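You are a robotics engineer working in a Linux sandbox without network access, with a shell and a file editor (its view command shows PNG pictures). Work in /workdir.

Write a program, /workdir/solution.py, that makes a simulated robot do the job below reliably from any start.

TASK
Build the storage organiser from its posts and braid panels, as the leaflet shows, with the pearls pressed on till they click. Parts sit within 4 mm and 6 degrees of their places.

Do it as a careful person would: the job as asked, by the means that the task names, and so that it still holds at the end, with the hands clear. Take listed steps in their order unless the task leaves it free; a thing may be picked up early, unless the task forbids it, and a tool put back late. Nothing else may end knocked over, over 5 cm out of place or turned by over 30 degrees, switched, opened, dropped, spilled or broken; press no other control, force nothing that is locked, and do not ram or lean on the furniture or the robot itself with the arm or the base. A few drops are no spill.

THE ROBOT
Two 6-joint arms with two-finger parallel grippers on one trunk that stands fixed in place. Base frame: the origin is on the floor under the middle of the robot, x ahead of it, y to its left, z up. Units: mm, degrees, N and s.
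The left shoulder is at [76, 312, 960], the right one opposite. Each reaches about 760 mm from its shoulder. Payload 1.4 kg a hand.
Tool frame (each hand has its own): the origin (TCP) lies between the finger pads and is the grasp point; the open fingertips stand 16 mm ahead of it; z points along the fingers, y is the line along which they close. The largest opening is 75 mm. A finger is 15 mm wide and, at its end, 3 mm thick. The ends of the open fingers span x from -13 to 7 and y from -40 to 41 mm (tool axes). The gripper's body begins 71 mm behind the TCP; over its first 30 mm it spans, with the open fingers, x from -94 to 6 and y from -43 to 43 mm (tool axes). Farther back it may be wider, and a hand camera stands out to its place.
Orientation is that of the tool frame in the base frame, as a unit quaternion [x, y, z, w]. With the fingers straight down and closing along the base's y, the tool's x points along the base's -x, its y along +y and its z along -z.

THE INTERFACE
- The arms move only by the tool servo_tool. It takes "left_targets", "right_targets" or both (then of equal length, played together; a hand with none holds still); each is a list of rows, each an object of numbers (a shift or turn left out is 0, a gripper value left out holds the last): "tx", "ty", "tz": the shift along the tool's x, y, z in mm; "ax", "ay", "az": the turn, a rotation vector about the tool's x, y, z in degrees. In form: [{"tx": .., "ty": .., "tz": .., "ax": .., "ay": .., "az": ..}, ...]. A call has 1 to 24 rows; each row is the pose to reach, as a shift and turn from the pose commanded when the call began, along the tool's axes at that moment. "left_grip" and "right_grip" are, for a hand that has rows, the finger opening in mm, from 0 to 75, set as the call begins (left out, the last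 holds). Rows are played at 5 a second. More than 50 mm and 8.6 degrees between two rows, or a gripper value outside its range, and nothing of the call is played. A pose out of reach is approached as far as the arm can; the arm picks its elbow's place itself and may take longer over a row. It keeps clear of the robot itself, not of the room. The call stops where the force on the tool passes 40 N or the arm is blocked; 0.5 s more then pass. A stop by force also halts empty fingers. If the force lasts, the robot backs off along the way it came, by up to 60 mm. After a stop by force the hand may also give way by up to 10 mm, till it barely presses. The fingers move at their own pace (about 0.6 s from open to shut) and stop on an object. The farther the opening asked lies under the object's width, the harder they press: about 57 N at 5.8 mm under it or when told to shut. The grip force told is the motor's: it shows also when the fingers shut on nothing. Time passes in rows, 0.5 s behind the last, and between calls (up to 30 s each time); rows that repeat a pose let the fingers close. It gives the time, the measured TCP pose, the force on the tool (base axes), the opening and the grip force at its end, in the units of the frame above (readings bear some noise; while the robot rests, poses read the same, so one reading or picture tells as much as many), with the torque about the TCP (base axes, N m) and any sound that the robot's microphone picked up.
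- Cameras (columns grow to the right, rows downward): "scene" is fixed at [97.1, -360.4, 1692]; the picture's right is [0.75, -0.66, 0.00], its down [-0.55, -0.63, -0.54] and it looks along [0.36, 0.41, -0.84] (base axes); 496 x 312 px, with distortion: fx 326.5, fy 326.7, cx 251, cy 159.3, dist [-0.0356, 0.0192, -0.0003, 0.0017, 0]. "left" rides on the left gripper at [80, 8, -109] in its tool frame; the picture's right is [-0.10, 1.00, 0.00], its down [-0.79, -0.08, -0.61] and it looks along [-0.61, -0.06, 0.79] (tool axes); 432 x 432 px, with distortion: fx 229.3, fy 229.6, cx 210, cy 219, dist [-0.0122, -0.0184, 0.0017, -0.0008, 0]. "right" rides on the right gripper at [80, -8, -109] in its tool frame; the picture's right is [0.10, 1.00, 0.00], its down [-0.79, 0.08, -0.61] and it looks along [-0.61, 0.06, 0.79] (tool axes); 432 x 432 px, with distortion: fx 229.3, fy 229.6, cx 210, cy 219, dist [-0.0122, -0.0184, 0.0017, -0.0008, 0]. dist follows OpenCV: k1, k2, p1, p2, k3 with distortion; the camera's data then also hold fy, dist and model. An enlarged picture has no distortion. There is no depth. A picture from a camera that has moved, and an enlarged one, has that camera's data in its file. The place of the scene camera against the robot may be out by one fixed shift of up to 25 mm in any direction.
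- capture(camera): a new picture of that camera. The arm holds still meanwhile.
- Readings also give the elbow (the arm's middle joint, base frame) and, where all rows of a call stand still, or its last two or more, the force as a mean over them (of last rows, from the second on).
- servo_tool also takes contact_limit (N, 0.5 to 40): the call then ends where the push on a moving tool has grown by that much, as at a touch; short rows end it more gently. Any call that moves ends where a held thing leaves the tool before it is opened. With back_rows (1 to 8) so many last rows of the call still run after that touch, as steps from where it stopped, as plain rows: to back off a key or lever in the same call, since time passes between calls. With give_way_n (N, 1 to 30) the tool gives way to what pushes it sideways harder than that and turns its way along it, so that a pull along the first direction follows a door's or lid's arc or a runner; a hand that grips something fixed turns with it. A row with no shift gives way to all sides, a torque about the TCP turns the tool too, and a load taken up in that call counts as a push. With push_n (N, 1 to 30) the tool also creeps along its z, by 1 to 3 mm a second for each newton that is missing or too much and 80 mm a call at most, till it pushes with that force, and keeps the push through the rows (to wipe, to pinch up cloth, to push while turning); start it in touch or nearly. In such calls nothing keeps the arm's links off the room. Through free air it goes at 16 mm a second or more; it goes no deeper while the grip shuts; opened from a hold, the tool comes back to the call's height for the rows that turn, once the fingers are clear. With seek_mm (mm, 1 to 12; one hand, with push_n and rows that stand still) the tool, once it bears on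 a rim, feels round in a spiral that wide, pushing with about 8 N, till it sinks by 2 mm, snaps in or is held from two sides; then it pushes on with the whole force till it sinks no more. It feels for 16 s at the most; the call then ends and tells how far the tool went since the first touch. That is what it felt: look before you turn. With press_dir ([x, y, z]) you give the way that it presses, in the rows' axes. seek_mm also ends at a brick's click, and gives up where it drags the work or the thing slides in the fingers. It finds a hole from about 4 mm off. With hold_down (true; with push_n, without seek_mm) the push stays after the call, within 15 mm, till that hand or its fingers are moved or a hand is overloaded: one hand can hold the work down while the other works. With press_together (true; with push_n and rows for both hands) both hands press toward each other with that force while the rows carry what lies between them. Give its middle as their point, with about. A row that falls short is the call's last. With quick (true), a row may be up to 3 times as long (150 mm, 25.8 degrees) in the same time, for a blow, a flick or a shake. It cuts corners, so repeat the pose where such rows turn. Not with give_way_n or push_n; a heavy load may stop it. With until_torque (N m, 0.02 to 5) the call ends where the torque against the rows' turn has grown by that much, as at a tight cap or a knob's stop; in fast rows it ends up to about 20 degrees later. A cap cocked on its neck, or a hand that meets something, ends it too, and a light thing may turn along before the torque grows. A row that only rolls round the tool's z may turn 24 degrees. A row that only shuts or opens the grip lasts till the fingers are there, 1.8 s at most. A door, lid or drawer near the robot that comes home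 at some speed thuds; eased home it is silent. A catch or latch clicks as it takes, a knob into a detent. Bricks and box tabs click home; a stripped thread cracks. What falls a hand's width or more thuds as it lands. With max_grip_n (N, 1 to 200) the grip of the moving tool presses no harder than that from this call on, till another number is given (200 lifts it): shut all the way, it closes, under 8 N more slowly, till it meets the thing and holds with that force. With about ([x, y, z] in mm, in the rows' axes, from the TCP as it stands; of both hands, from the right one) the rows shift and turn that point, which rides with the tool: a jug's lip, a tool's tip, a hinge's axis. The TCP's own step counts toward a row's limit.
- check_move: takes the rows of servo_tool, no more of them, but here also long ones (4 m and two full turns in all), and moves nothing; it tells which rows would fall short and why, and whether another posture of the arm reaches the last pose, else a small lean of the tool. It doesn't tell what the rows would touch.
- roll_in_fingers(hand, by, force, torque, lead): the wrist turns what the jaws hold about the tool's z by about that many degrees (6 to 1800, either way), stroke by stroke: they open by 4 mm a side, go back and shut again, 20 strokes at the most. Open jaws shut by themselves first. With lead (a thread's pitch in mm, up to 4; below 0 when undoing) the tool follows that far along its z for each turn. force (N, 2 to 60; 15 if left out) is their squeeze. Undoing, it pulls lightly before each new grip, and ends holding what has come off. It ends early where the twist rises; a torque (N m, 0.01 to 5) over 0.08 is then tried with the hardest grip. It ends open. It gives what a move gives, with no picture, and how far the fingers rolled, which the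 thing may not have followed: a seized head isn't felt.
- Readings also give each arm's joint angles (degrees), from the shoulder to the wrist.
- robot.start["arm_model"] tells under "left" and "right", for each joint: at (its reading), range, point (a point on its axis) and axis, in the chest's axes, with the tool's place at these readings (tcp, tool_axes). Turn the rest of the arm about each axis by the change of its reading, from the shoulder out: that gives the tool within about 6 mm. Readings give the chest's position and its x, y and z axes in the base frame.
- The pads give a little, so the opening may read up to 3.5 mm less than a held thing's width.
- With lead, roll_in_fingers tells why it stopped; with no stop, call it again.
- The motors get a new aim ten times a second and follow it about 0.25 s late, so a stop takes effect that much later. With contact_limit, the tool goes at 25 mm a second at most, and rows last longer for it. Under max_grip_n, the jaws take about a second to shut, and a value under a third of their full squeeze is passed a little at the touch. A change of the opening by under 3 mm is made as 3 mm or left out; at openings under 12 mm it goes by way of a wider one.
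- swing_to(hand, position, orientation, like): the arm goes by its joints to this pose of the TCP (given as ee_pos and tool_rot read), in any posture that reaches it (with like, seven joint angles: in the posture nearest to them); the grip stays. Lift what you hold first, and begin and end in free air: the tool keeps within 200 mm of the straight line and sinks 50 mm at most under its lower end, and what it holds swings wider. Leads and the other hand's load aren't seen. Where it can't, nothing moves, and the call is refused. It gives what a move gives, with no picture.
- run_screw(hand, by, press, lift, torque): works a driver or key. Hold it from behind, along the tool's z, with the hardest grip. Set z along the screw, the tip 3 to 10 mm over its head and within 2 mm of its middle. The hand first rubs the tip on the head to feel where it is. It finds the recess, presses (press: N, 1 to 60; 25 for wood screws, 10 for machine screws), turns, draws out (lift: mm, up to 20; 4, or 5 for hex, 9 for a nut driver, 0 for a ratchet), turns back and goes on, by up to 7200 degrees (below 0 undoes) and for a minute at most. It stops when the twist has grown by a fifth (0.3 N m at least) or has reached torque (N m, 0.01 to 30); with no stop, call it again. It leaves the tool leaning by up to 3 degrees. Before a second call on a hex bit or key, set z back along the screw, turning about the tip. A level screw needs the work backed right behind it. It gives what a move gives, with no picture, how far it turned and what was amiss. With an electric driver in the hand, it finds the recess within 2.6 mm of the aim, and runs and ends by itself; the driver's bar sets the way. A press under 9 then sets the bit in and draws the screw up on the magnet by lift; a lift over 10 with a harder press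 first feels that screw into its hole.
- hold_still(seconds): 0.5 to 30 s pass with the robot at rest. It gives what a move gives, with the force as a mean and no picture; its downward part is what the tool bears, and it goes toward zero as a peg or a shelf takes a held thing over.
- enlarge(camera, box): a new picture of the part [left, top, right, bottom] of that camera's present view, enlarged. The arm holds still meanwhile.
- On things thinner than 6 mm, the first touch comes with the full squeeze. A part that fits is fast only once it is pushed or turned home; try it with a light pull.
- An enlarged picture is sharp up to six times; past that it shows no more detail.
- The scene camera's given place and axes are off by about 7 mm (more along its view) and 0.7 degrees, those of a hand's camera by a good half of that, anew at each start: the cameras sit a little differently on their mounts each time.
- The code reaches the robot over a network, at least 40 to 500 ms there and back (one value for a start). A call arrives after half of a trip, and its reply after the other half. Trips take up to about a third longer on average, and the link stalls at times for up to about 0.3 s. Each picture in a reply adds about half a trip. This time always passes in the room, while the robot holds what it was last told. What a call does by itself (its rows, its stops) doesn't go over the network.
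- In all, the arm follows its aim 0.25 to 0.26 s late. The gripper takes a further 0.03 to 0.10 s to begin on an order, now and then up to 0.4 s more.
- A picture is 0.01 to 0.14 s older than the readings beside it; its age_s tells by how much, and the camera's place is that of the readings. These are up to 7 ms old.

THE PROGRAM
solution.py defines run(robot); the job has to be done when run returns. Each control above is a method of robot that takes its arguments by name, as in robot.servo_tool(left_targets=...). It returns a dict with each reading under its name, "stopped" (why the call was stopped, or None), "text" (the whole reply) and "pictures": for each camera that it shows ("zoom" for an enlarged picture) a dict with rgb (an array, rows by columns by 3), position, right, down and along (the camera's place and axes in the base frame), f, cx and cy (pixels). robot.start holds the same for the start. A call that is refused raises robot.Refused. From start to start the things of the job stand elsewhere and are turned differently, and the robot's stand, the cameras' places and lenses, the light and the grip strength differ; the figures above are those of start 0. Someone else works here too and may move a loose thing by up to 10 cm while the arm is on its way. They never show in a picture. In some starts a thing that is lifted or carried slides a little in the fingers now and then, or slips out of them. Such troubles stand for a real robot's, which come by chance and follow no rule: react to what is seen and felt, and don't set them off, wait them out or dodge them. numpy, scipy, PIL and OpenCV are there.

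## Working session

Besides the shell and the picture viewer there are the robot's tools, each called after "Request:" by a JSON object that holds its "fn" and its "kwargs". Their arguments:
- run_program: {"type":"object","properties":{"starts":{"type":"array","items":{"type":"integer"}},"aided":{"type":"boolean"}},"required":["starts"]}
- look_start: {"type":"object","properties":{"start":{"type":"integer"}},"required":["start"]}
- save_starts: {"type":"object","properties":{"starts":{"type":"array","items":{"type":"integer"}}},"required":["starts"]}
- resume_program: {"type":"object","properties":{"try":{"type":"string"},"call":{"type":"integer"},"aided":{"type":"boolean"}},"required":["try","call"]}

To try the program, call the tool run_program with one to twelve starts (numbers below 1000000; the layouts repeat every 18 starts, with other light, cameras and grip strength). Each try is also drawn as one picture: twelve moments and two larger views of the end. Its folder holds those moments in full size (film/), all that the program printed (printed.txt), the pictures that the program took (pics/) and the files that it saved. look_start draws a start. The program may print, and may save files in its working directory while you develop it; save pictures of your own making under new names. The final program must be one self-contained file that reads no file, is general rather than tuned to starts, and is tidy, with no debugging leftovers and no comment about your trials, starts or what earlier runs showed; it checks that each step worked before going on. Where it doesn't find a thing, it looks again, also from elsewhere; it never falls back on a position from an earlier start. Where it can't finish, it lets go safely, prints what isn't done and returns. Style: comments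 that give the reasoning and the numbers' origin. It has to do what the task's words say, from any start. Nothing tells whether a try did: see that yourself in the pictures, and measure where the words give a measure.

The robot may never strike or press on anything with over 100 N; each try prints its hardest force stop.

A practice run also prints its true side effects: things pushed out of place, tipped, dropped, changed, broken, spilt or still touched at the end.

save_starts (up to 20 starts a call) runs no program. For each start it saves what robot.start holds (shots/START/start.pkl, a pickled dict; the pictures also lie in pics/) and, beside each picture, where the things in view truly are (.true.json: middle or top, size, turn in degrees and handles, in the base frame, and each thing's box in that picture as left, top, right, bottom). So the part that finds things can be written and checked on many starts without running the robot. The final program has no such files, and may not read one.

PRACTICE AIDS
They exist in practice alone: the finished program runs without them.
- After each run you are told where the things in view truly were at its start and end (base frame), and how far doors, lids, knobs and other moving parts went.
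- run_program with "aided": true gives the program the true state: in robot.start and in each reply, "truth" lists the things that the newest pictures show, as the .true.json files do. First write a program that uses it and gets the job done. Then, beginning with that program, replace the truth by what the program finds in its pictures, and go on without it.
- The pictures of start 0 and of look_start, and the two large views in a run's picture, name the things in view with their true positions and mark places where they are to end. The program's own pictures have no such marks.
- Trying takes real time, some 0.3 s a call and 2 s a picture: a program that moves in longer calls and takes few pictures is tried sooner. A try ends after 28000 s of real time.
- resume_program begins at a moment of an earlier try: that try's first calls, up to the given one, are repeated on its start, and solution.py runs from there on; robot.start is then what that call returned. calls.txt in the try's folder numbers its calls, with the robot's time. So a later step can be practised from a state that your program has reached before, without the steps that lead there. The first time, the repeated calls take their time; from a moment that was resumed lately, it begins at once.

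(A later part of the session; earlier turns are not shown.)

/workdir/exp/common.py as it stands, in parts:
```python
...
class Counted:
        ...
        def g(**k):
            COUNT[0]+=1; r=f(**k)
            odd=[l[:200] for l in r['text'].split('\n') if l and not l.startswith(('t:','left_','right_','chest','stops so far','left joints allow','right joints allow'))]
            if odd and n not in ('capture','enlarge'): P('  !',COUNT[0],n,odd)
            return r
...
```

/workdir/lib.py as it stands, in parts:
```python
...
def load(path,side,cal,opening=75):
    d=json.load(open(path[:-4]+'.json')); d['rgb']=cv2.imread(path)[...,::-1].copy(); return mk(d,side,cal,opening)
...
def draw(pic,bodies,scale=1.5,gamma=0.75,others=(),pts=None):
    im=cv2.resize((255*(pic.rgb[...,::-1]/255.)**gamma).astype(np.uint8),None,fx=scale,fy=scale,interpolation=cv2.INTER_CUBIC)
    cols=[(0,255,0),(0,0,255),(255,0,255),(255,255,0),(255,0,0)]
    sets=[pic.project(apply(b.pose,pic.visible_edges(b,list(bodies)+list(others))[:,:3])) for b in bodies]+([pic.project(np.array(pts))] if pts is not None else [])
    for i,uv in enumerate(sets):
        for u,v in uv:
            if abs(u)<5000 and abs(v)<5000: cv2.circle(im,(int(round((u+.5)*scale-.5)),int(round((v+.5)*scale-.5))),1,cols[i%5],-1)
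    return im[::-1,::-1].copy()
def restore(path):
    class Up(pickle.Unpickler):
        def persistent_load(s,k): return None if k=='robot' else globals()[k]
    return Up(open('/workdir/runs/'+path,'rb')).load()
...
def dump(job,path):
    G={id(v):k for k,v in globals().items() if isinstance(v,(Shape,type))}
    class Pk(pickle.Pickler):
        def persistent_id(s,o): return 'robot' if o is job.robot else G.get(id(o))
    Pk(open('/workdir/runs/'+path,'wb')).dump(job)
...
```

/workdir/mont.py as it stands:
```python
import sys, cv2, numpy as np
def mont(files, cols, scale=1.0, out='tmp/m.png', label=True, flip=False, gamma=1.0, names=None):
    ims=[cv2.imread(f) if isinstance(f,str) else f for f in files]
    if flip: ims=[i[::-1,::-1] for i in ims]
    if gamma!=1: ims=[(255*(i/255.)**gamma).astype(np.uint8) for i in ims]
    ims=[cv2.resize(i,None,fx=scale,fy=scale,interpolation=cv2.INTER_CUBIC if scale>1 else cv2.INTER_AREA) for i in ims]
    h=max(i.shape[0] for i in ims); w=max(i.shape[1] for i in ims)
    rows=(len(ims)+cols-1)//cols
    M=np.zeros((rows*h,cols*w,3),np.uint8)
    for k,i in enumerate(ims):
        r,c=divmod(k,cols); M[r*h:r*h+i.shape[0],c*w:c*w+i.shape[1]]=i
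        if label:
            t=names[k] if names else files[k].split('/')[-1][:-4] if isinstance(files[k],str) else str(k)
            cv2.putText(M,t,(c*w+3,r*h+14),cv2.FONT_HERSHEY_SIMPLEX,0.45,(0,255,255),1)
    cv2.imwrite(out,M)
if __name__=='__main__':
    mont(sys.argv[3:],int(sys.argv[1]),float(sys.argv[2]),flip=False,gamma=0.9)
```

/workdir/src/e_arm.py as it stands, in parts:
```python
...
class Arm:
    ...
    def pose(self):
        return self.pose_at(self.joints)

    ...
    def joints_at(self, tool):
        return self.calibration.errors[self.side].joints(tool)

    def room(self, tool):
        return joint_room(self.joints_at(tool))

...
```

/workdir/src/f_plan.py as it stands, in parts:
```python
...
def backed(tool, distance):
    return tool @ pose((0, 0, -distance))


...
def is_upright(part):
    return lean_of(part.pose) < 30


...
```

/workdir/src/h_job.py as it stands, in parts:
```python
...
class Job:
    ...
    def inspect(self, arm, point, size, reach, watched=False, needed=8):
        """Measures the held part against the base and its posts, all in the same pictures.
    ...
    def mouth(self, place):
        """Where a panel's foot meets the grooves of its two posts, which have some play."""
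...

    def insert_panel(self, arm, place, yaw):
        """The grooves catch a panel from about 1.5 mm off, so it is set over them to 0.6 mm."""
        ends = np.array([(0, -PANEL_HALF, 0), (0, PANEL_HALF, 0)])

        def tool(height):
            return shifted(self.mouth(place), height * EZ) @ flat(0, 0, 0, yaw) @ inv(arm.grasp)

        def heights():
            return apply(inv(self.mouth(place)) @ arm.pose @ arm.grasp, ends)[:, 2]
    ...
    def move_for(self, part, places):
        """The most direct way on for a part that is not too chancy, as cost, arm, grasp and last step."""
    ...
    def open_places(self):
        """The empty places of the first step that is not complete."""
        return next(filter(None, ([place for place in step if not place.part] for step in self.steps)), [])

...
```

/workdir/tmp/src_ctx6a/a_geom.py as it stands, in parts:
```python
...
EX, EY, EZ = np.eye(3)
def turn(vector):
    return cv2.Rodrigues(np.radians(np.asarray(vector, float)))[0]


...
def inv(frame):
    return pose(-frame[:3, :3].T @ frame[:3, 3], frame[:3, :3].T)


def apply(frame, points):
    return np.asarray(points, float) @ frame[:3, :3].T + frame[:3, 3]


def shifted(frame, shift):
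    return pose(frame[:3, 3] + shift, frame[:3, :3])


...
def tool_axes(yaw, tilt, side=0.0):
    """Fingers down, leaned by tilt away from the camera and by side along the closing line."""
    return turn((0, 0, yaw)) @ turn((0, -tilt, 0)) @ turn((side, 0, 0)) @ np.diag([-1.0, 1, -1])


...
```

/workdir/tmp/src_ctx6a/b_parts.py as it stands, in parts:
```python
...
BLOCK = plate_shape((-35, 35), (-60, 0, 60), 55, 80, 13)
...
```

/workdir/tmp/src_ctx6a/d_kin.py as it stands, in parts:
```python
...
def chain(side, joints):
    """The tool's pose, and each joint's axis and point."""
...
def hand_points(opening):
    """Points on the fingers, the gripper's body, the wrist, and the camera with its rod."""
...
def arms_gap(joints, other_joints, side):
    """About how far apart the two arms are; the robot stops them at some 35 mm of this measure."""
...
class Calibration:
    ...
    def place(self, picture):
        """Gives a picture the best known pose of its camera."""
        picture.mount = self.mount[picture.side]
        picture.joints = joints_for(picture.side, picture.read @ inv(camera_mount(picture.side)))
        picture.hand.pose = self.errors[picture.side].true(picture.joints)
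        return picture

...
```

View /workdir/tmp/m.png

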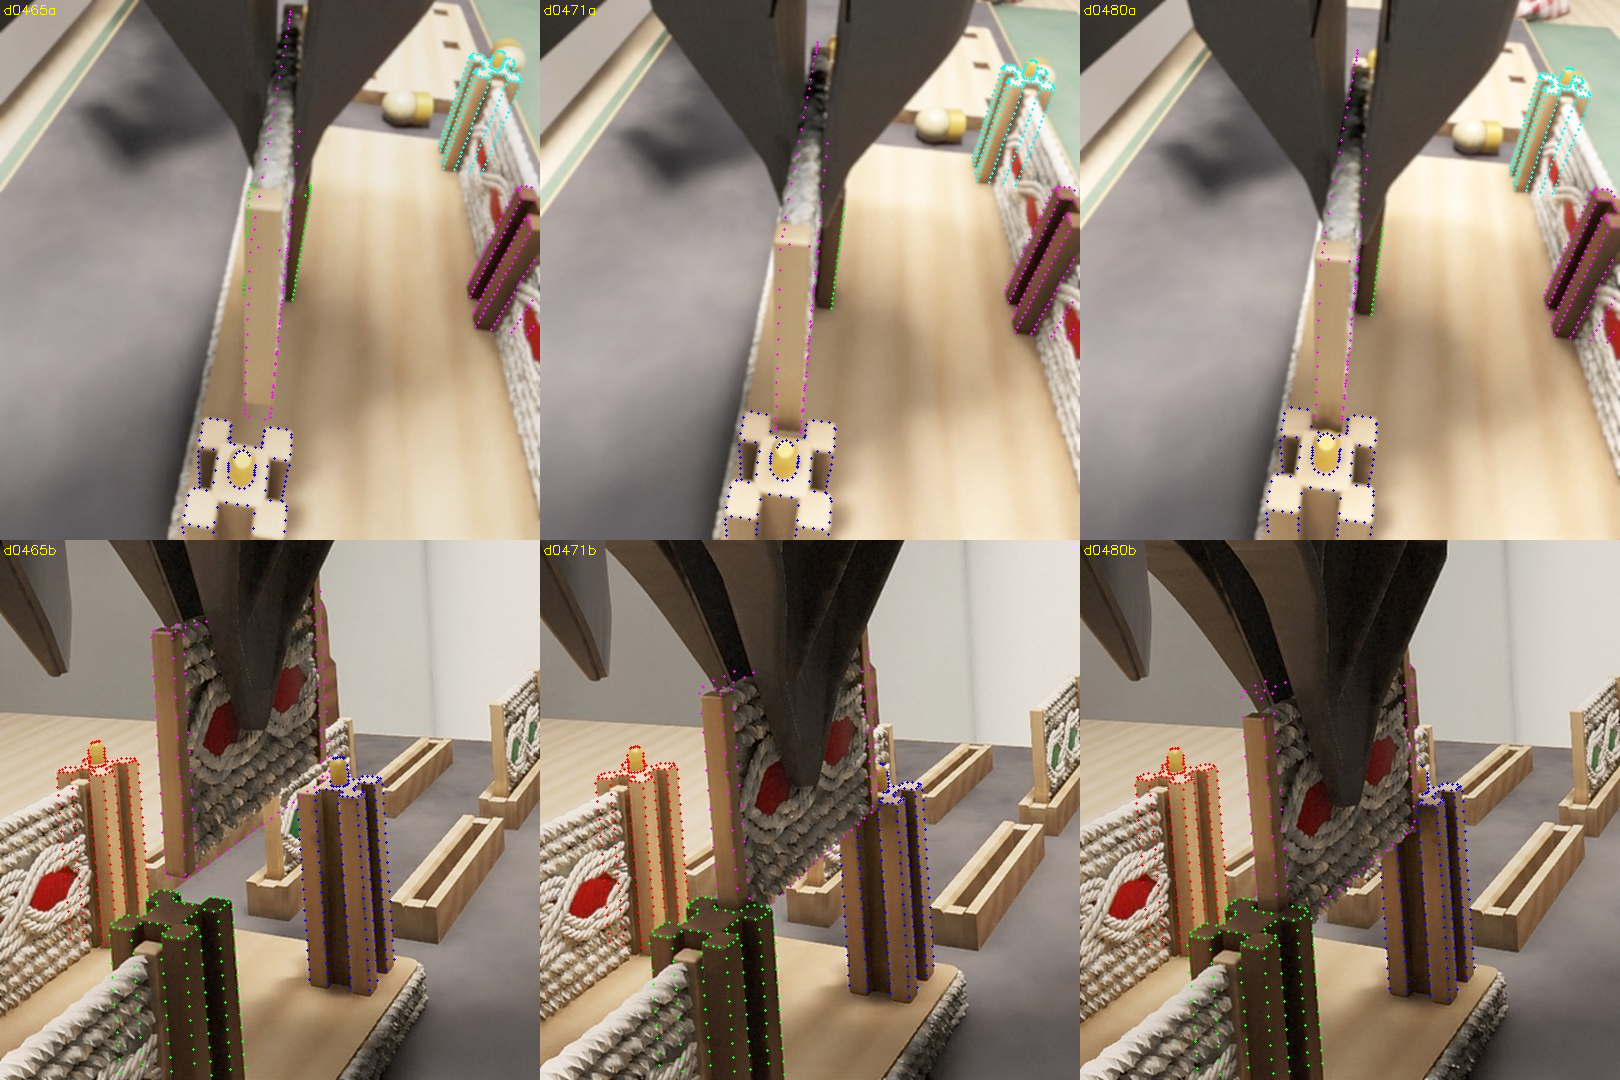

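```bash
cd /workdir && R=runs/028_start15; python3 mont.py 3 0.8 $R/d0281a.jpg $R/d0443a.jpg $R/d0549a.jpg $R/d0583b.jpg $R/d0590b.jpg $R/d0895a.jpg
cat > tmp/far.py <<'E'
from lib import *
job=restore('runs/028_start15/state277.pkl'); arm=job.right
for (x,y,z) in [(632,-213,797),(633,-340,843),(634,-110,797),(634,-235,843),(585,-385,797)]:
    out=[]
    for lean in range(0,31,3):
        best=(-99,)
        for k in (90,-90):
          for tilt in range(-31,54,7):
            for sg in (1,-1):
              for dy in (0,-22,22):
                t=pose((x,y+dy,z),tool_axes(k,tilt)@turn((sg*lean,0,0)))
                r=min(arm.room(t),arm.room(backed(t,42)),arm.room(shifted(t,16*EZ)))
                if r>best[0]: best=(round(r,1),k,tilt,dy,arm.joints_at(t).round())
        out.append((lean,best[:4]))
    print((x,y),[(l,float(b[0]),b[1],b[2]) for l,b in out if b[0]>-8], best[4])
print(arm.calibration.errors[-1].values[:6])
E
timeout 200 python3 tmp/far.py; cat lib.py | head -40
```

```text
import glob as _g, pickle, json
for _f in sorted(_g.glob('/workdir/src/[a-y]_*.py')): exec(compile(open(_f).read(),_f,'exec'))
from mont import mont
np.set_printoptions(precision=2,suppress=True,linewidth=200)
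def load(path,side,cal,opening=75):
    d=json.load(open(path[:-4]+'.json')); d['rgb']=cv2.imread(path)[...,::-1].copy(); return mk(d,side,cal,opening)
def mk(d,side,cal,opening=75):
    p=Picture(d); p.side=side; p.hand=Body(hand_shape(opening),np.eye(4)); return cal.place(p)
def draw(pic,bodies,scale=1.5,gamma=0.75,others=(),pts=None):
    im=cv2.resize((255*(pic.rgb[...,::-1]/255.)**gamma).astype(np.uint8),None,fx=scale,fy=scale,interpolation=cv2.INTER_CUBIC)
    cols=[(0,255,0),(0,0,255),(255,0,255),(255,255,0),(255,0,0)]
    sets=[pic.project(apply(b.pose,pic.visible_edges(b,list(bodies)+list(others))[:,:3])) for b in bodies]+([pic.project(np.array(pts))] if pts is not None else [])
    for i,uv in enumerate(sets):
        for u,v in uv:
            if abs(u)<5000 and abs(v)<5000: cv2.circle(im,(int(round((u+.5)*scale-.5)),int(round((v+.5)*scale-.5))),1,cols[i%5],-1)
    return im[::-1,::-1].copy()
def restore(path):
    class Up(pickle.Unpickler):
        def persistent_load(s,k): return None if k=='robot' else globals()[k]
    return Up(open('/workdir/runs/'+path,'rb')).load()
STARTS=(1,3,4,7,8,9,13,15)
def views(s): return pickle.load(open('/workdir/runs/021_start%d/views.pkl'%s,'rb'))
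def truth(s):
    out={}
    for f in _g.glob('/workdir/shots/%d/**/*.true.json'%s,recursive=True):
        d=json.load(open(f))
        for t in (d if isinstance(d,list) else d.get('things',d.get('truth'))): out[json.dumps(t['centre'])]=t
    return list(out.values())
class FakeRobot:
    class Refused(Exception): pass
    def __init__(s,st): s.start=pickle.load(open('/workdir/shots/%d/start.pkl'%st,'rb'))
    def swing_to(s,**k): return s.start|{'stopped':None}
def dump(job,path):
    G={id(v):k for k,v in globals().items() if isinstance(v,(Shape,type))}
    class Pk(pickle.Pickler):
        def persistent_id(s,o): return 'robot' if o is job.robot else G.get(id(o))
    Pk(open('/workdir/runs/'+path,'wb')).dump(job)
def surveyed(s):
    job=restore('021_start%d/job.pkl'%s); V=views(s)
    return job,[mk(r,sd,job.calibration) for sd,t,r in V if t=='whole'],[mk(r,sd,job.calibration) for sd,t,r in V if t=='zoom']Traceback (most recent call last):
  File "/workdir/tmp/far.py", line 2, in <module>
    job=restore('runs/028_start15/state277.pkl'); arm=job.right
  File "/workdir/lib.py", line 20, in restore
    return Up(open('/workdir/runs/'+path,'rb')).load()
              ~~~~^^^^^^^^^^^^^^^^^^^^^^^^^^^^
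FileNotFoundError: [Errno 2] No such file or directory: '/workdir/runs/runs/028_start15/state277.pkl'
```

View /workdir/tmp/m.png

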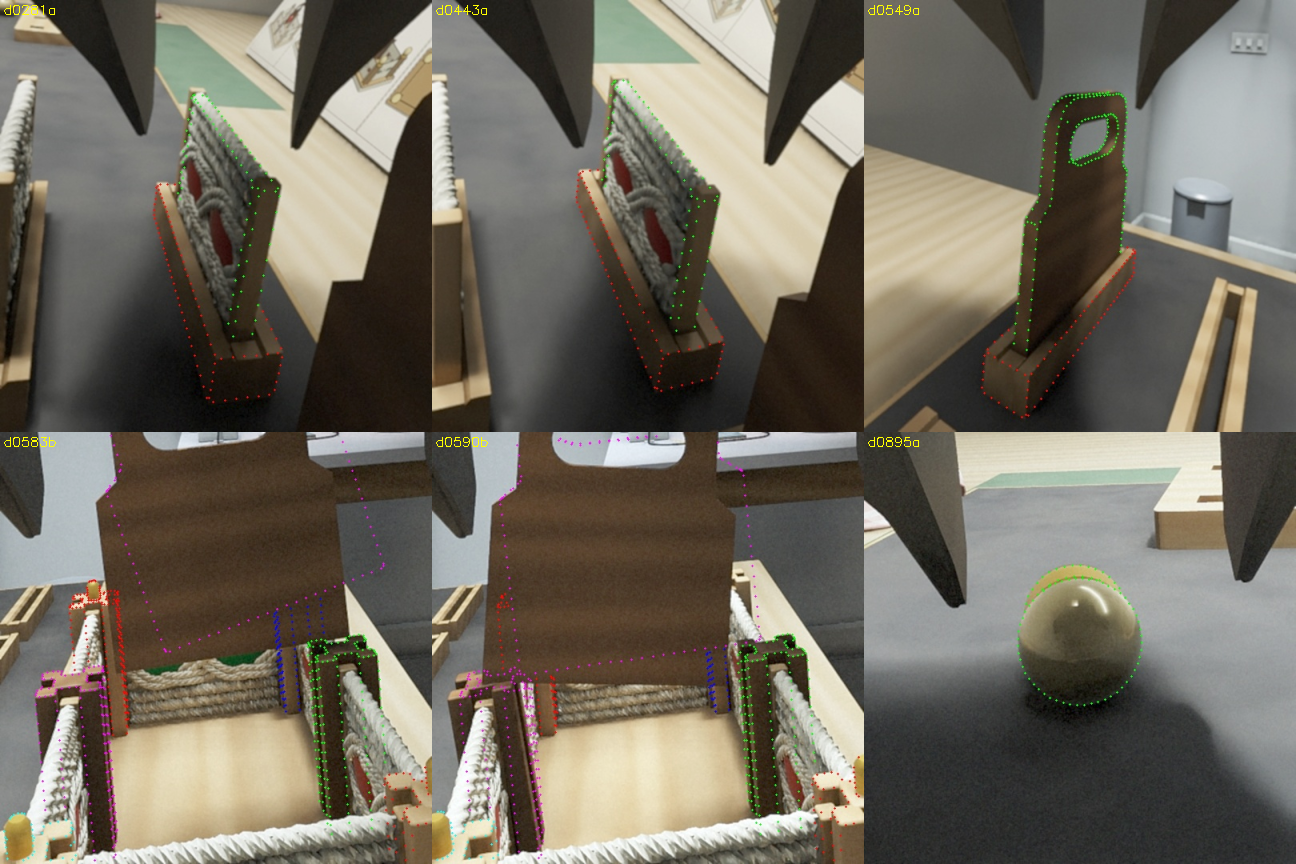

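```bash
cd /workdir && sed -i 's#runs/028_start15/state277#028_start15/state277#' tmp/far.py && timeout 200 python3 tmp/far.py
cat > tmp/a.py <<'E'
from lib import *
job=restore('028_start15/state890.pkl'); arm=job.left
p=job.loose[0]; c,arm,g,f=job.move_for(p,job.open_places())
print(c,g.tool,g.opening,arm.joints_at(g.tool), arm.room(g.tool))
pts=apply(g.tool,hand_points(g.opening)); print('low',pts[pts[:,2].argsort()[:3]], 'cam',pts[-25:].min(0))
t,ax,P=chain(1,arm.joints_at(g.tool)); print(P)
print(job.right.pose[:3,3],[(b.shape is BLOCK,b.pose[:3,3]) for b in job.fixtures[:3]])
E
timeout 200 python3 tmp/a.py; sed -n 889,899p runs/028_start15/calls.txt; ls runs/028_start15/film
```

```text
(632, -213) [(0, -6.2, -90, 18), (3, -6.2, -90, 25), (6, -6.2, -90, 39), (9, -6.2, -90, 46), (12, 6.9, 90, 53), (15, 12.6, 90, 53), (18, 16.9, 90, 53), (21, 20.3, 90, 53), (24, 23.3, 90, 53), (27, 25.9, 90, 53), (30, 28.1, 90, 53)] [  2.  55.  82.  -2.  46. -59.]
(633, -340) [(0, -6.2, -90, 18), (3, -6.2, -90, 46), (6, -6.2, -90, 53), (9, -6.2, -90, 53), (12, -6.2, -90, 53), (15, 3.9, -90, 53), (18, 10.9, -90, 53), (21, 15.7, -90, 53), (24, 19.5, -90, 53), (27, 22.7, -90, 53), (30, 25.5, -90, 53)] [  2.  51.  78.  12. 133.  55.]
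(634, -110) [(0, -6.2, -90, 11), (3, -6.2, -90, 18), (6, -6.2, -90, 25), (9, -1.7, 90, 53), (12, 7.8, 90, 53), (15, 12.9, 90, 53), (18, 16.8, 90, 53), (21, 20.0, 90, 53), (24, 22.7, 90, 53), (27, 25.0, 90, 53), (30, 27.1, 90, 53)] [  9.  57.  80.  -5.  50. -53.]
(634, -235) [(0, -6.2, -90, -10), (3, -6.2, -90, 11), (6, -6.2, -90, 25), (9, -6.2, -90, 39), (12, -2.7, 90, 53), (15, 8.1, 90, 53), (18, 13.5, 90, 53), (21, 17.6, 90, 53), (24, 21.1, 90, 53), (27, 24.0, 90, 53), (30, 26.5, 90, 53)] [ -0.  50.  80.   8.  44. -61.]
(585, -385) [(0, -6.2, -90, 53), (3, 5.2, 90, -24), (6, 11.8, 90, -24), (9, 16.5, -90, 53), (12, 20.9, -90, 53), (15, 24.2, -90, 53), (18, 27.1, -90, 53), (21, 29.7, -90, 53), (24, 32.1, -90, 53), (27, 34.2, -90, 53), (30, 36.1, -90, 53)] [ -3.  47.  98.  -9. 129.  49.]
[ 0.61  1.09 -0.06 -3.03  2.8   5.  ]
25.952626056902385 [[ -0.68  -0.26   0.68 415.79]
 [ -0.19   0.96   0.19 326.36]
 [ -0.71   0.    -0.71 765.16]
 [  0.     0.     0.     1.  ]] 45.0 [ -1.46  23.13 149.79 -39.19  99.73   9.9 ] 25.208735705336807
low [[415.34 352.16 748.89]
 [416.   349.75 748.89]
 [428.52 303.93 748.89]] cam [261.41 267.21 775.76]
[[  60.    300.    960.  ]
 [  79.99  300.51  960.  ]
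 [ 183.67  303.15 1202.78]
 [ 273.37  305.44  967.03]
 [ 326.82  306.8   915.88]
 [ 326.82  306.8   915.88]]
[ 298.21 -399.73 1001.78] [(True, array([587.33, 247.49, 762.  ])), (False, array([510.41,  -1.47, 749.  ])), (False, array([794.45,  48.65, 743.74]))]
889 1675.1 s servo_tool
890 1676.7 s servo_tool
891 1679.5 s servo_tool
892 1683.3 s servo_tool
893 1685.8 s servo_tool
894 1687.7 s servo_tool
895 1687.9 s enlarge
896 1690.0 s servo_tool
897 1692.1 s servo_tool
898 1693.0 s swing_to
899 1698.5 s servo_tool
00_0s.png
01_45s.png
02_77s.png
03_165s.png
04_265s.png
05_419s.png
06_578s.png
07_805s.png
08_994s.png
09_1231s.png
10_1436s.png
11_1699s.png
```

```bash
cd /workdir && cat > tmp/far.py <<'E'
from lib import *
job=restore('028_start15/state277.pkl'); arm=job.right
for (x,y,z) in [(632,-213,804),(633,-340,850),(634,-110,804),(634,-235,850)]:
    print((x,y))
    for k in (90,-90):
        row=[]
        for tilt in (-90,-75,-60,-45,-30,30,40,50,60,70,80,90):
            res='--'
            for skew in range(0,40,2):
                ok=False
                for sg in (1,-1):
                    for dy in (0,-28,28):
                        t=pose((x,y+dy,z),tool_axes(k+sg*skew,tilt))
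                        r=min(arm.room(t),arm.room(backed(t,30)),arm.room(shifted(t,18*EZ)))
                        ok|=r>2
                if ok: res=skew; break
            row.append('%d:%s'%(tilt,res))
        print('  ',k,' '.join(row))
E
timeout 200 python3 tmp/far.py; grep -n "def tool_axes" -A8 src/a_geom.py
```

```text
(632, -213)
   90 -90:-- -75:-- -60:30 -45:30 -30:34 30:-- 40:26 50:18 60:14 70:12 80:18 90:22
   -90 -90:-- -75:14 -60:14 -45:16 -30:20 30:-- 40:-- 50:34 60:30 70:28 80:28 90:36
(633, -340)
   90 -90:-- -75:-- -60:18 -45:20 -30:26 30:-- 40:38 50:30 60:26 70:24 80:30 90:36
   -90 -90:-- -75:24 -60:26 -45:26 -30:32 30:-- 40:34 50:24 60:20 70:18 80:16 90:24
(634, -110)
   90 -90:-- -75:-- -60:-- -45:-- -30:-- 30:-- 40:28 50:18 60:12 70:8 80:8 90:12
   -90 -90:-- -75:-- -60:10 -45:14 -30:20 30:-- 40:-- 50:-- 60:-- 70:-- 80:-- 90:--
(634, -235)
   90 -90:-- -75:-- -60:28 -45:30 -30:-- 30:-- 40:32 50:22 60:16 70:14 80:20 90:24
   -90 -90:-- -75:16 -60:16 -45:18 -30:24 30:-- 40:-- 50:34 60:30 70:28 80:26 90:34
73:def tool_axes(yaw, tilt, side=0.0):
74-    """Fingers down, leaned by tilt away from the camera and by side along the closing line."""
75-    return turn((0, 0, yaw)) @ turn((0, -tilt, 0)) @ turn((side, 0, 0)) @ np.diag([-1.0, 1, -1])
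76-
77-
78-class Solid:
79-    """A convex body, kept as its corners and its faces (normal . point <= offset)."""
80-
81-    def __init__(self, corners, faces=None):
```

```bash
cd /workdir && ls runs/028_start15/pics | sed -n '1,8p;500,506p'; ls runs/028_start15/pics | wc -l; grep -c -E "enlarge|capture" runs/028_start15/calls.txt; grep -n "def lines" -A10 src/a_geom.py
cat > tmp/a.py <<'E'
from lib import *
job=restore('028_start15/state746.pkl'); arm=job.left
p=[p for p in job.loose if is_upright(p)][0]; c,arm,g,f=job.move_for(p,job.open_places())
print(c,g.goal_tool[:3,3],arm.joints_at(g.goal_tool), arm.room(g.goal_tool), arm.lag, job.right.pose[:3,3])
print(arms_gap(arm.joints_at(g.goal_tool),job.right.joints,1))
calls=[int(l.split()[0]) for l in open('runs/028_start15/calls.txt') if l.split()[-1] in('enlarge','capture')]
fs=sorted(_g.glob('runs/028_start15/pics/*.png')) if 0 else sorted(__import__('glob').glob('runs/028_start15/pics/*.png'))
print(len(calls),len(fs),fs[:5])
for n in (758,760,778,796,814,832):
    f=fs[len(fs)-len(calls)+calls.index(n)]; pic=load(f,1,job.calibration); print(n,f[-14:],pic.joints,pic.hand.pose[:3,3])
E
timeout 200 python3 tmp/a.py
```

```text
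000_left.json
000_left.png
000_right.json
000_right.png
000_scene.json
000_scene.png
006_left.json
006_left.png
446
220
111:def lines(segments, step):
112-    """Samples along straight edges: rows of point (3), direction (3) and polarity.
113-
114-    Polarity +1 means that the picture is brighter on the left of the direction, as seen
115-    from the camera; 0 leaves it open.
116-    """
117-    rows = []
118-    for a, b, *sign in segments:
119-        a, b = np.array(a, float), np.array(b, float)
120-        length = np.linalg.norm(b - a)
121-        trim = min(0.22, 1.5 / length)
17.000056266277703 [ 376.59 -100.45  850.14] [ 52.84  54.21  53.68  57.32  81.06 -33.25] 13.8408421041382 [-0.24  0.79 -0.3  -0.08 -0.33 -0.43] [ 298.21 -399.73 1001.78]
177.13906371899526
220 223 ['runs/028_start15/pics/000_left.png', 'runs/028_start15/pics/000_right.png', 'runs/028_start15/pics/000_scene.png', 'runs/028_start15/pics/006_left.png', 'runs/028_start15/pics/009_left.png']
758 s/818_zoom.png [ 53.32  53.84  48.35  62.98  80.92 -33.43] [ 372.79 -103.25  876.49]
760 s/820_zoom.png [ 52.9   54.62  49.95  59.81  80.61 -33.3 ] [ 378.21 -105.86  863.28]
778 s/839_zoom.png [ 53.02  54.83  50.23  59.96  80.98 -32.98] [ 376.71 -104.05  860.18]
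796 s/857_zoom.png [ 52.83  54.62  50.06  59.78  80.22 -33.24] [ 377.55 -105.89  862.82]
814 s/876_zoom.png [ 52.95  53.96  51.69  58.37  80.34 -33.01] [ 376.8  -106.23  861.19]
832 s/894_zoom.png [ 52.83  53.71  51.96  58.49  80.24 -33.28] [ 376.85 -104.77  862.02]
```

```bash
cd /workdir && cp -r src tmp/src_ctx7a && sed -n 117,135p src/a_geom.py && cat > tmp/insp.py <<'E'
# offline replay of inspect() on recorded pictures: insp.py run_start state calls(first of pair) ...
from lib import *
import glob
def pics(run):
    calls=[int(l.split()[0]) for l in open('runs/%s/calls.txt'%run) if l.split()[-1] in('enlarge','capture')]
    fs=sorted(glob.glob('runs/%s/pics/*.png'%run),key=lambda f:int(f.split('/')[-1].split('_')[0]))
    return dict(zip(calls,fs[len(fs)-len(calls):]))
def sequences(run):
    """per panel step: state, list of (call, reach)"""
    out=[];state=None
    for l in open('runs/%s/log.txt'%run):
        w=l.split()
        if w[0]=='==': state=int(w[2])
        if 'PLAN' in l:
            cur=[] if 'insert_panel' in l else None
            if cur is not None: out.append((state,l,cur))
        if len(w)>1 and w[1]=='inspect' and cur is not None: cur.append(int(w[0]))
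        if 'TROUBLE' in l: cur=None
    return [o for o in out if o[2]]
def replay(run,state,line,calls,show=None):
    job=restore('%s/state%d.pkl'%(run,state)); F=pics(run); res=[]
    w=line.replace('[',' ').replace(']',' ').split(); i=[k for k,x in enumerate(w) if x.endswith('.')][0]
    at=np.array([float(x) for x in w[i:i+3]])
    part=min(job.loose,key=lambda p:np.linalg.norm(apply(p.pose,p.shape.centre)-at))
    key='runs/%s/grasp%d.pkl'%(run,state)
    try: held,pi=pickle.load(open(key,'rb'))
    except Exception:
        c,arm,g,f=job.move_for(part,job.open_places()); held,pi=g.held,job.places.index(g.goal[0]); pickle.dump((held,pi),open(key,'wb'))
    arm=job.right; job.loose.remove(part); arm.held,arm.grasp=part,held; place=job.places[pi]
    ims=[]
    def tr(what,pic,bodies,*a):
        res.append(a); ims[:]=[draw(p,bodies,1.0,others=[q.hand for q in pic]) for p in pic]
    job.trace=tr; out=[]
    for k,n in enumerate(calls):
        P={-1:load(F[n-1],-1,job.calibration,5.5),1:load(F[n],1,job.calibration)}
        for a in job.arms: a.look=lambda *x,a=a,**k:job.calibration.place(P[a.side]); a.joints=P[a.side].joints
        t=time.time()
        try: job.inspect(arm,apply(job.mouth(place),8*EZ),150,3 if k else 9,True)
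        except Trouble as e: print('   trouble')
        hs=apply(inv(job.mouth(place))@arm.pose@arm.grasp,[(0,-43,0),(0,43,0)])
        print('  ',run[4:],n,part.kind[:3],res[-1][0],res[-1][1],res[-1][3].round(1),hs[:,2].round(1),'%.1fs'%(time.time()-t))
        if show: out+=ims
    return out
import time,sys
if __name__=='__main__':
    run=sys.argv[1]; want=[int(a) for a in sys.argv[2:]]; ims=[]
    for state,line,calls in sequences(run):
        if not want or state in want: ims+=replay(run,state,line,calls,bool(want))
    if ims: cv2.imwrite('tmp/m.png',np.vstack([np.hstack([cv2.resize(i,(400,400)) for i in ims[k::2][:4]]) for k in (0,1)]))
E
for s in 3 4 7 8 9 15; do (timeout 280 python3 tmp/insp.py 028_start$s > tmp/old$s.txt 2>&1 &) ; done; sleep 100; cat tmp/old7.txt; cat tmp/old15.txt | cut -c1-150
```

```text
    rows = []
    for a, b, *sign in segments:
        a, b = np.array(a, float), np.array(b, float)
        length = np.linalg.norm(b - a)
        trim = min(0.22, 1.5 / length)
        for t in np.linspace(trim, 1 - trim, max(2, int(round(length / step)) + 1)):
            rows.append(np.r_[a + t * (b - a), (b - a) / length, sign[0] if sign else 0])
    return np.array(rows)


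def ring(corners, sign=0):
    return [(a, b, sign) for a, b in zip(corners, list(corners[1:]) + [corners[0]])]


def square(x, y, z, half):
    return [(x - half, y - half, z), (x + half, y - half, z),
            (x + half, y + half, z), (x - half, y + half, z)]


   start7 372 red 0.88 805 0.89 209 [-0.2 -0.6  3.9 -0.6  0.3 -0.3] [23.8 23. ] 3.5s
   start7 376 red 0.89 780 0.87 221 [ 0.1 -0.4 -0.2 -0.7 -0.1  0. ] [6.4 5. ] 2.9s
   start7 382 red 0.87 713 0.79 174 [-0.2  0.1 -0.4  0.3  0.2 -0.1] [-7.9 -7.4] 2.7s
   start7 403 red 0.92 1040 0.91 220 [-0.3  0.1  2.8 -0.4  0.4 -0.4] [21.2 20.9] 3.3s
   start7 406 red 0.91 990 0.83 214 [-0.  -0.1 -0.1  0.   0.  -0.1] [6.5 6. ] 3.7s
   start7 411 red 0.91 918 0.81 182 [-0.1 -0.6 -0.  -0.3 -0.  -0.2] [-7.6 -8.1] 2.6s
   start7 433 red 0.91 1073 0.85 204 [-0.4 -1.2  2.7 -0.7  0.5 -0.3] [24.5 23.7] 5.3s
   start7 436 red 0.91 971 0.84 202 [-0.  -0.   0.1 -0.1  0.1  0.2] [6.7 6. ] 5.0s
   start7 441 red 0.89 922 0.86 176 [-0.  -0.   0.4 -0.1  0.  -0.2] [-5.8 -5.8] 4.2s
   start7 462 red 0.85 930 0.78 192 [-1.6  2.   2.7 -3.8  0.7 -0.4] [22.9 17.3] 3.8s
   start7 465 red 0.82 849 0.75 191 [-0.4  0.6  0.4  0.5  0.4  0. ] [6.1 5.7] 3.1s
   start7 471 red 0.85 862 0.75 167 [-0.1  0.2  4.4  2.5  0.5  0.3] [-5.8 -2.2] 3.8s
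   start7 475 red 0.86 903 0.74 185 [ 0.3 -0.8  1.1 -2.  -0.4  0.1] [9.3 5.5] 1.9s
   start7 480 red 0.85 850 0.75 156 [ 0.   0.2  1.7  0.2  0.  -0.1] [-7.3 -7. ] 3.7s
   start15 320 red 0.92 1160 0.87 209 [ 0.2 -1.8 -0.6 -4.  -0.1 -0. ] [26.3 20.3] 4.2s
   start15 323 red 0.90 1082 0.78 198 [-0.   0.2  0.3 -0.1 -0.4  0.1] [7.  6.1] 2.2s
   start15 330 red 0.90 924 0.78 171 [ 0.1 -1.   0.7 -1.  -0.3 -0.2] [ -8.7 -10. ] 3.0s
   start15 352 red 0.90 1203 0.83 191 [-0.2  0.3  4.8 -0.2  0.6 -0.2] [26.4 26.4] 5.0s
   start15 356 red 0.87 1054 0.84 197 [-0.   0.   0.6 -0.3  0.1 -0. ] [8.2 6.5] 3.2s
   start15 361 red 0.88 1013 0.84 164 [ 0.1 -0.1  1.  -0.6 -0.3 -0.1] [-5.1 -6.2] 3.5s
   start15 382 red 0.91 988 0.80 187 [ 0.6 -2.7  0.8 -0.6 -0.9  0.2] [20.4 19.5] 4.1s
   start15 386 red 0.91 885 0.83 203 [ 0.   0.5  0.1 -0.4  0.1 -0.1] [5.3 4.1] 4.3s
   start15 392 red 0.90 901 0.80 192 [ 0.  -2.1 -0.5 -2.1 -0.4  0. ] [7.5 3.5] 2.4s
   start15 398 red 0.88 825 0.72 148 [-0.4 -0.4  1.1 -0.6  0.3  0.1] [-8.9 -9.7] 3.2s
   start15 474 red 0.89 878 0.78 184 [-0.9 -5.1 -2.8 -7.3  0.1  0.3] [24.7 13.6] 2.5s
   start15 479 red 0.90 860 0.69 164 [-0.  -0.   1.   0.5  0.4 -0.1] [7.2 7.4] 2.2s
   start15 485 red 0.88 717 0.82 167 [ 0.4 -0.5  0.3 -0.8 -0.3 -0.5] [-7.3 -8.2] 3.2s
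   start15 503 gre 0.92 912 0.80 188 [-1.2  0.9  4.   0.4  1.   0.4] [23.  23.3] 3.6s
   start15 507 gre 0.93 822 0.78 199 [-0.   0.1  0.   0.  -0.1  0.1] [5.7 6.5] 1.9s
   start15 512 gre 0.92 710 0.72 157 [ 0.1 -0.1  0.4  0.2 -0.1 -0. ] [-8.5 -8.6] 1.3s
   start15 534 gre 0.88 939 0.80 172 [ 0.2  2.2  3.  -0.2  0.8  0.5] [23.9 23.9] 1.7s
   start15 537 gre 0.87 841 0.77 180 [-0.3  0.3  1.6  0.3  0.2 -0.2] [7.9 6.4] 0.9s
   start15 541 gre 0.88 730 0.83 164 [ 0.   0.2 -1.4 -0.2 -0.2 -0.1] [-6.4 -6.6] 0.8s
   start15 583 div 0.79 915 0.58 116 [ 0.7 26.3 -2.  14.1 -0.   0.6] [ 6.4 28. ] 1.3s
   start15 590 div 0.75 635 0.59 144 [ 0.2  2.9 -4.8  1.8 -0.1 -0.2] [2.7 4.6] 0.9s
   start15 600 div 0.80 720 0.64 145 [ 0.3 -0.2 -1.2  0.2 -0.2  0. ] [4.  4.1] 1.2s
   start15 606 div 0.83 773 0.57 123 [-0.2  1.4  1.5  1.   0.1  0. ] [7.9 8.3] 1.2s
   start15 613 div 0.81 727 0.56 125 [ 0.1 -0.7 -0.2  0.1 -0.  -0. ] [5.4 4.9] 0.9s
   start15 620 div 0.83 749 0.54 117 [-0.   1.   0.5  0.7 -0.   0.1] [7.1 7.5] 0.9s
   start15 626 div 0.80 731 0.53 113 [-0.1  1.5  0.8  1.  -0.   0. ] [7.  8.3] 0.9s
```

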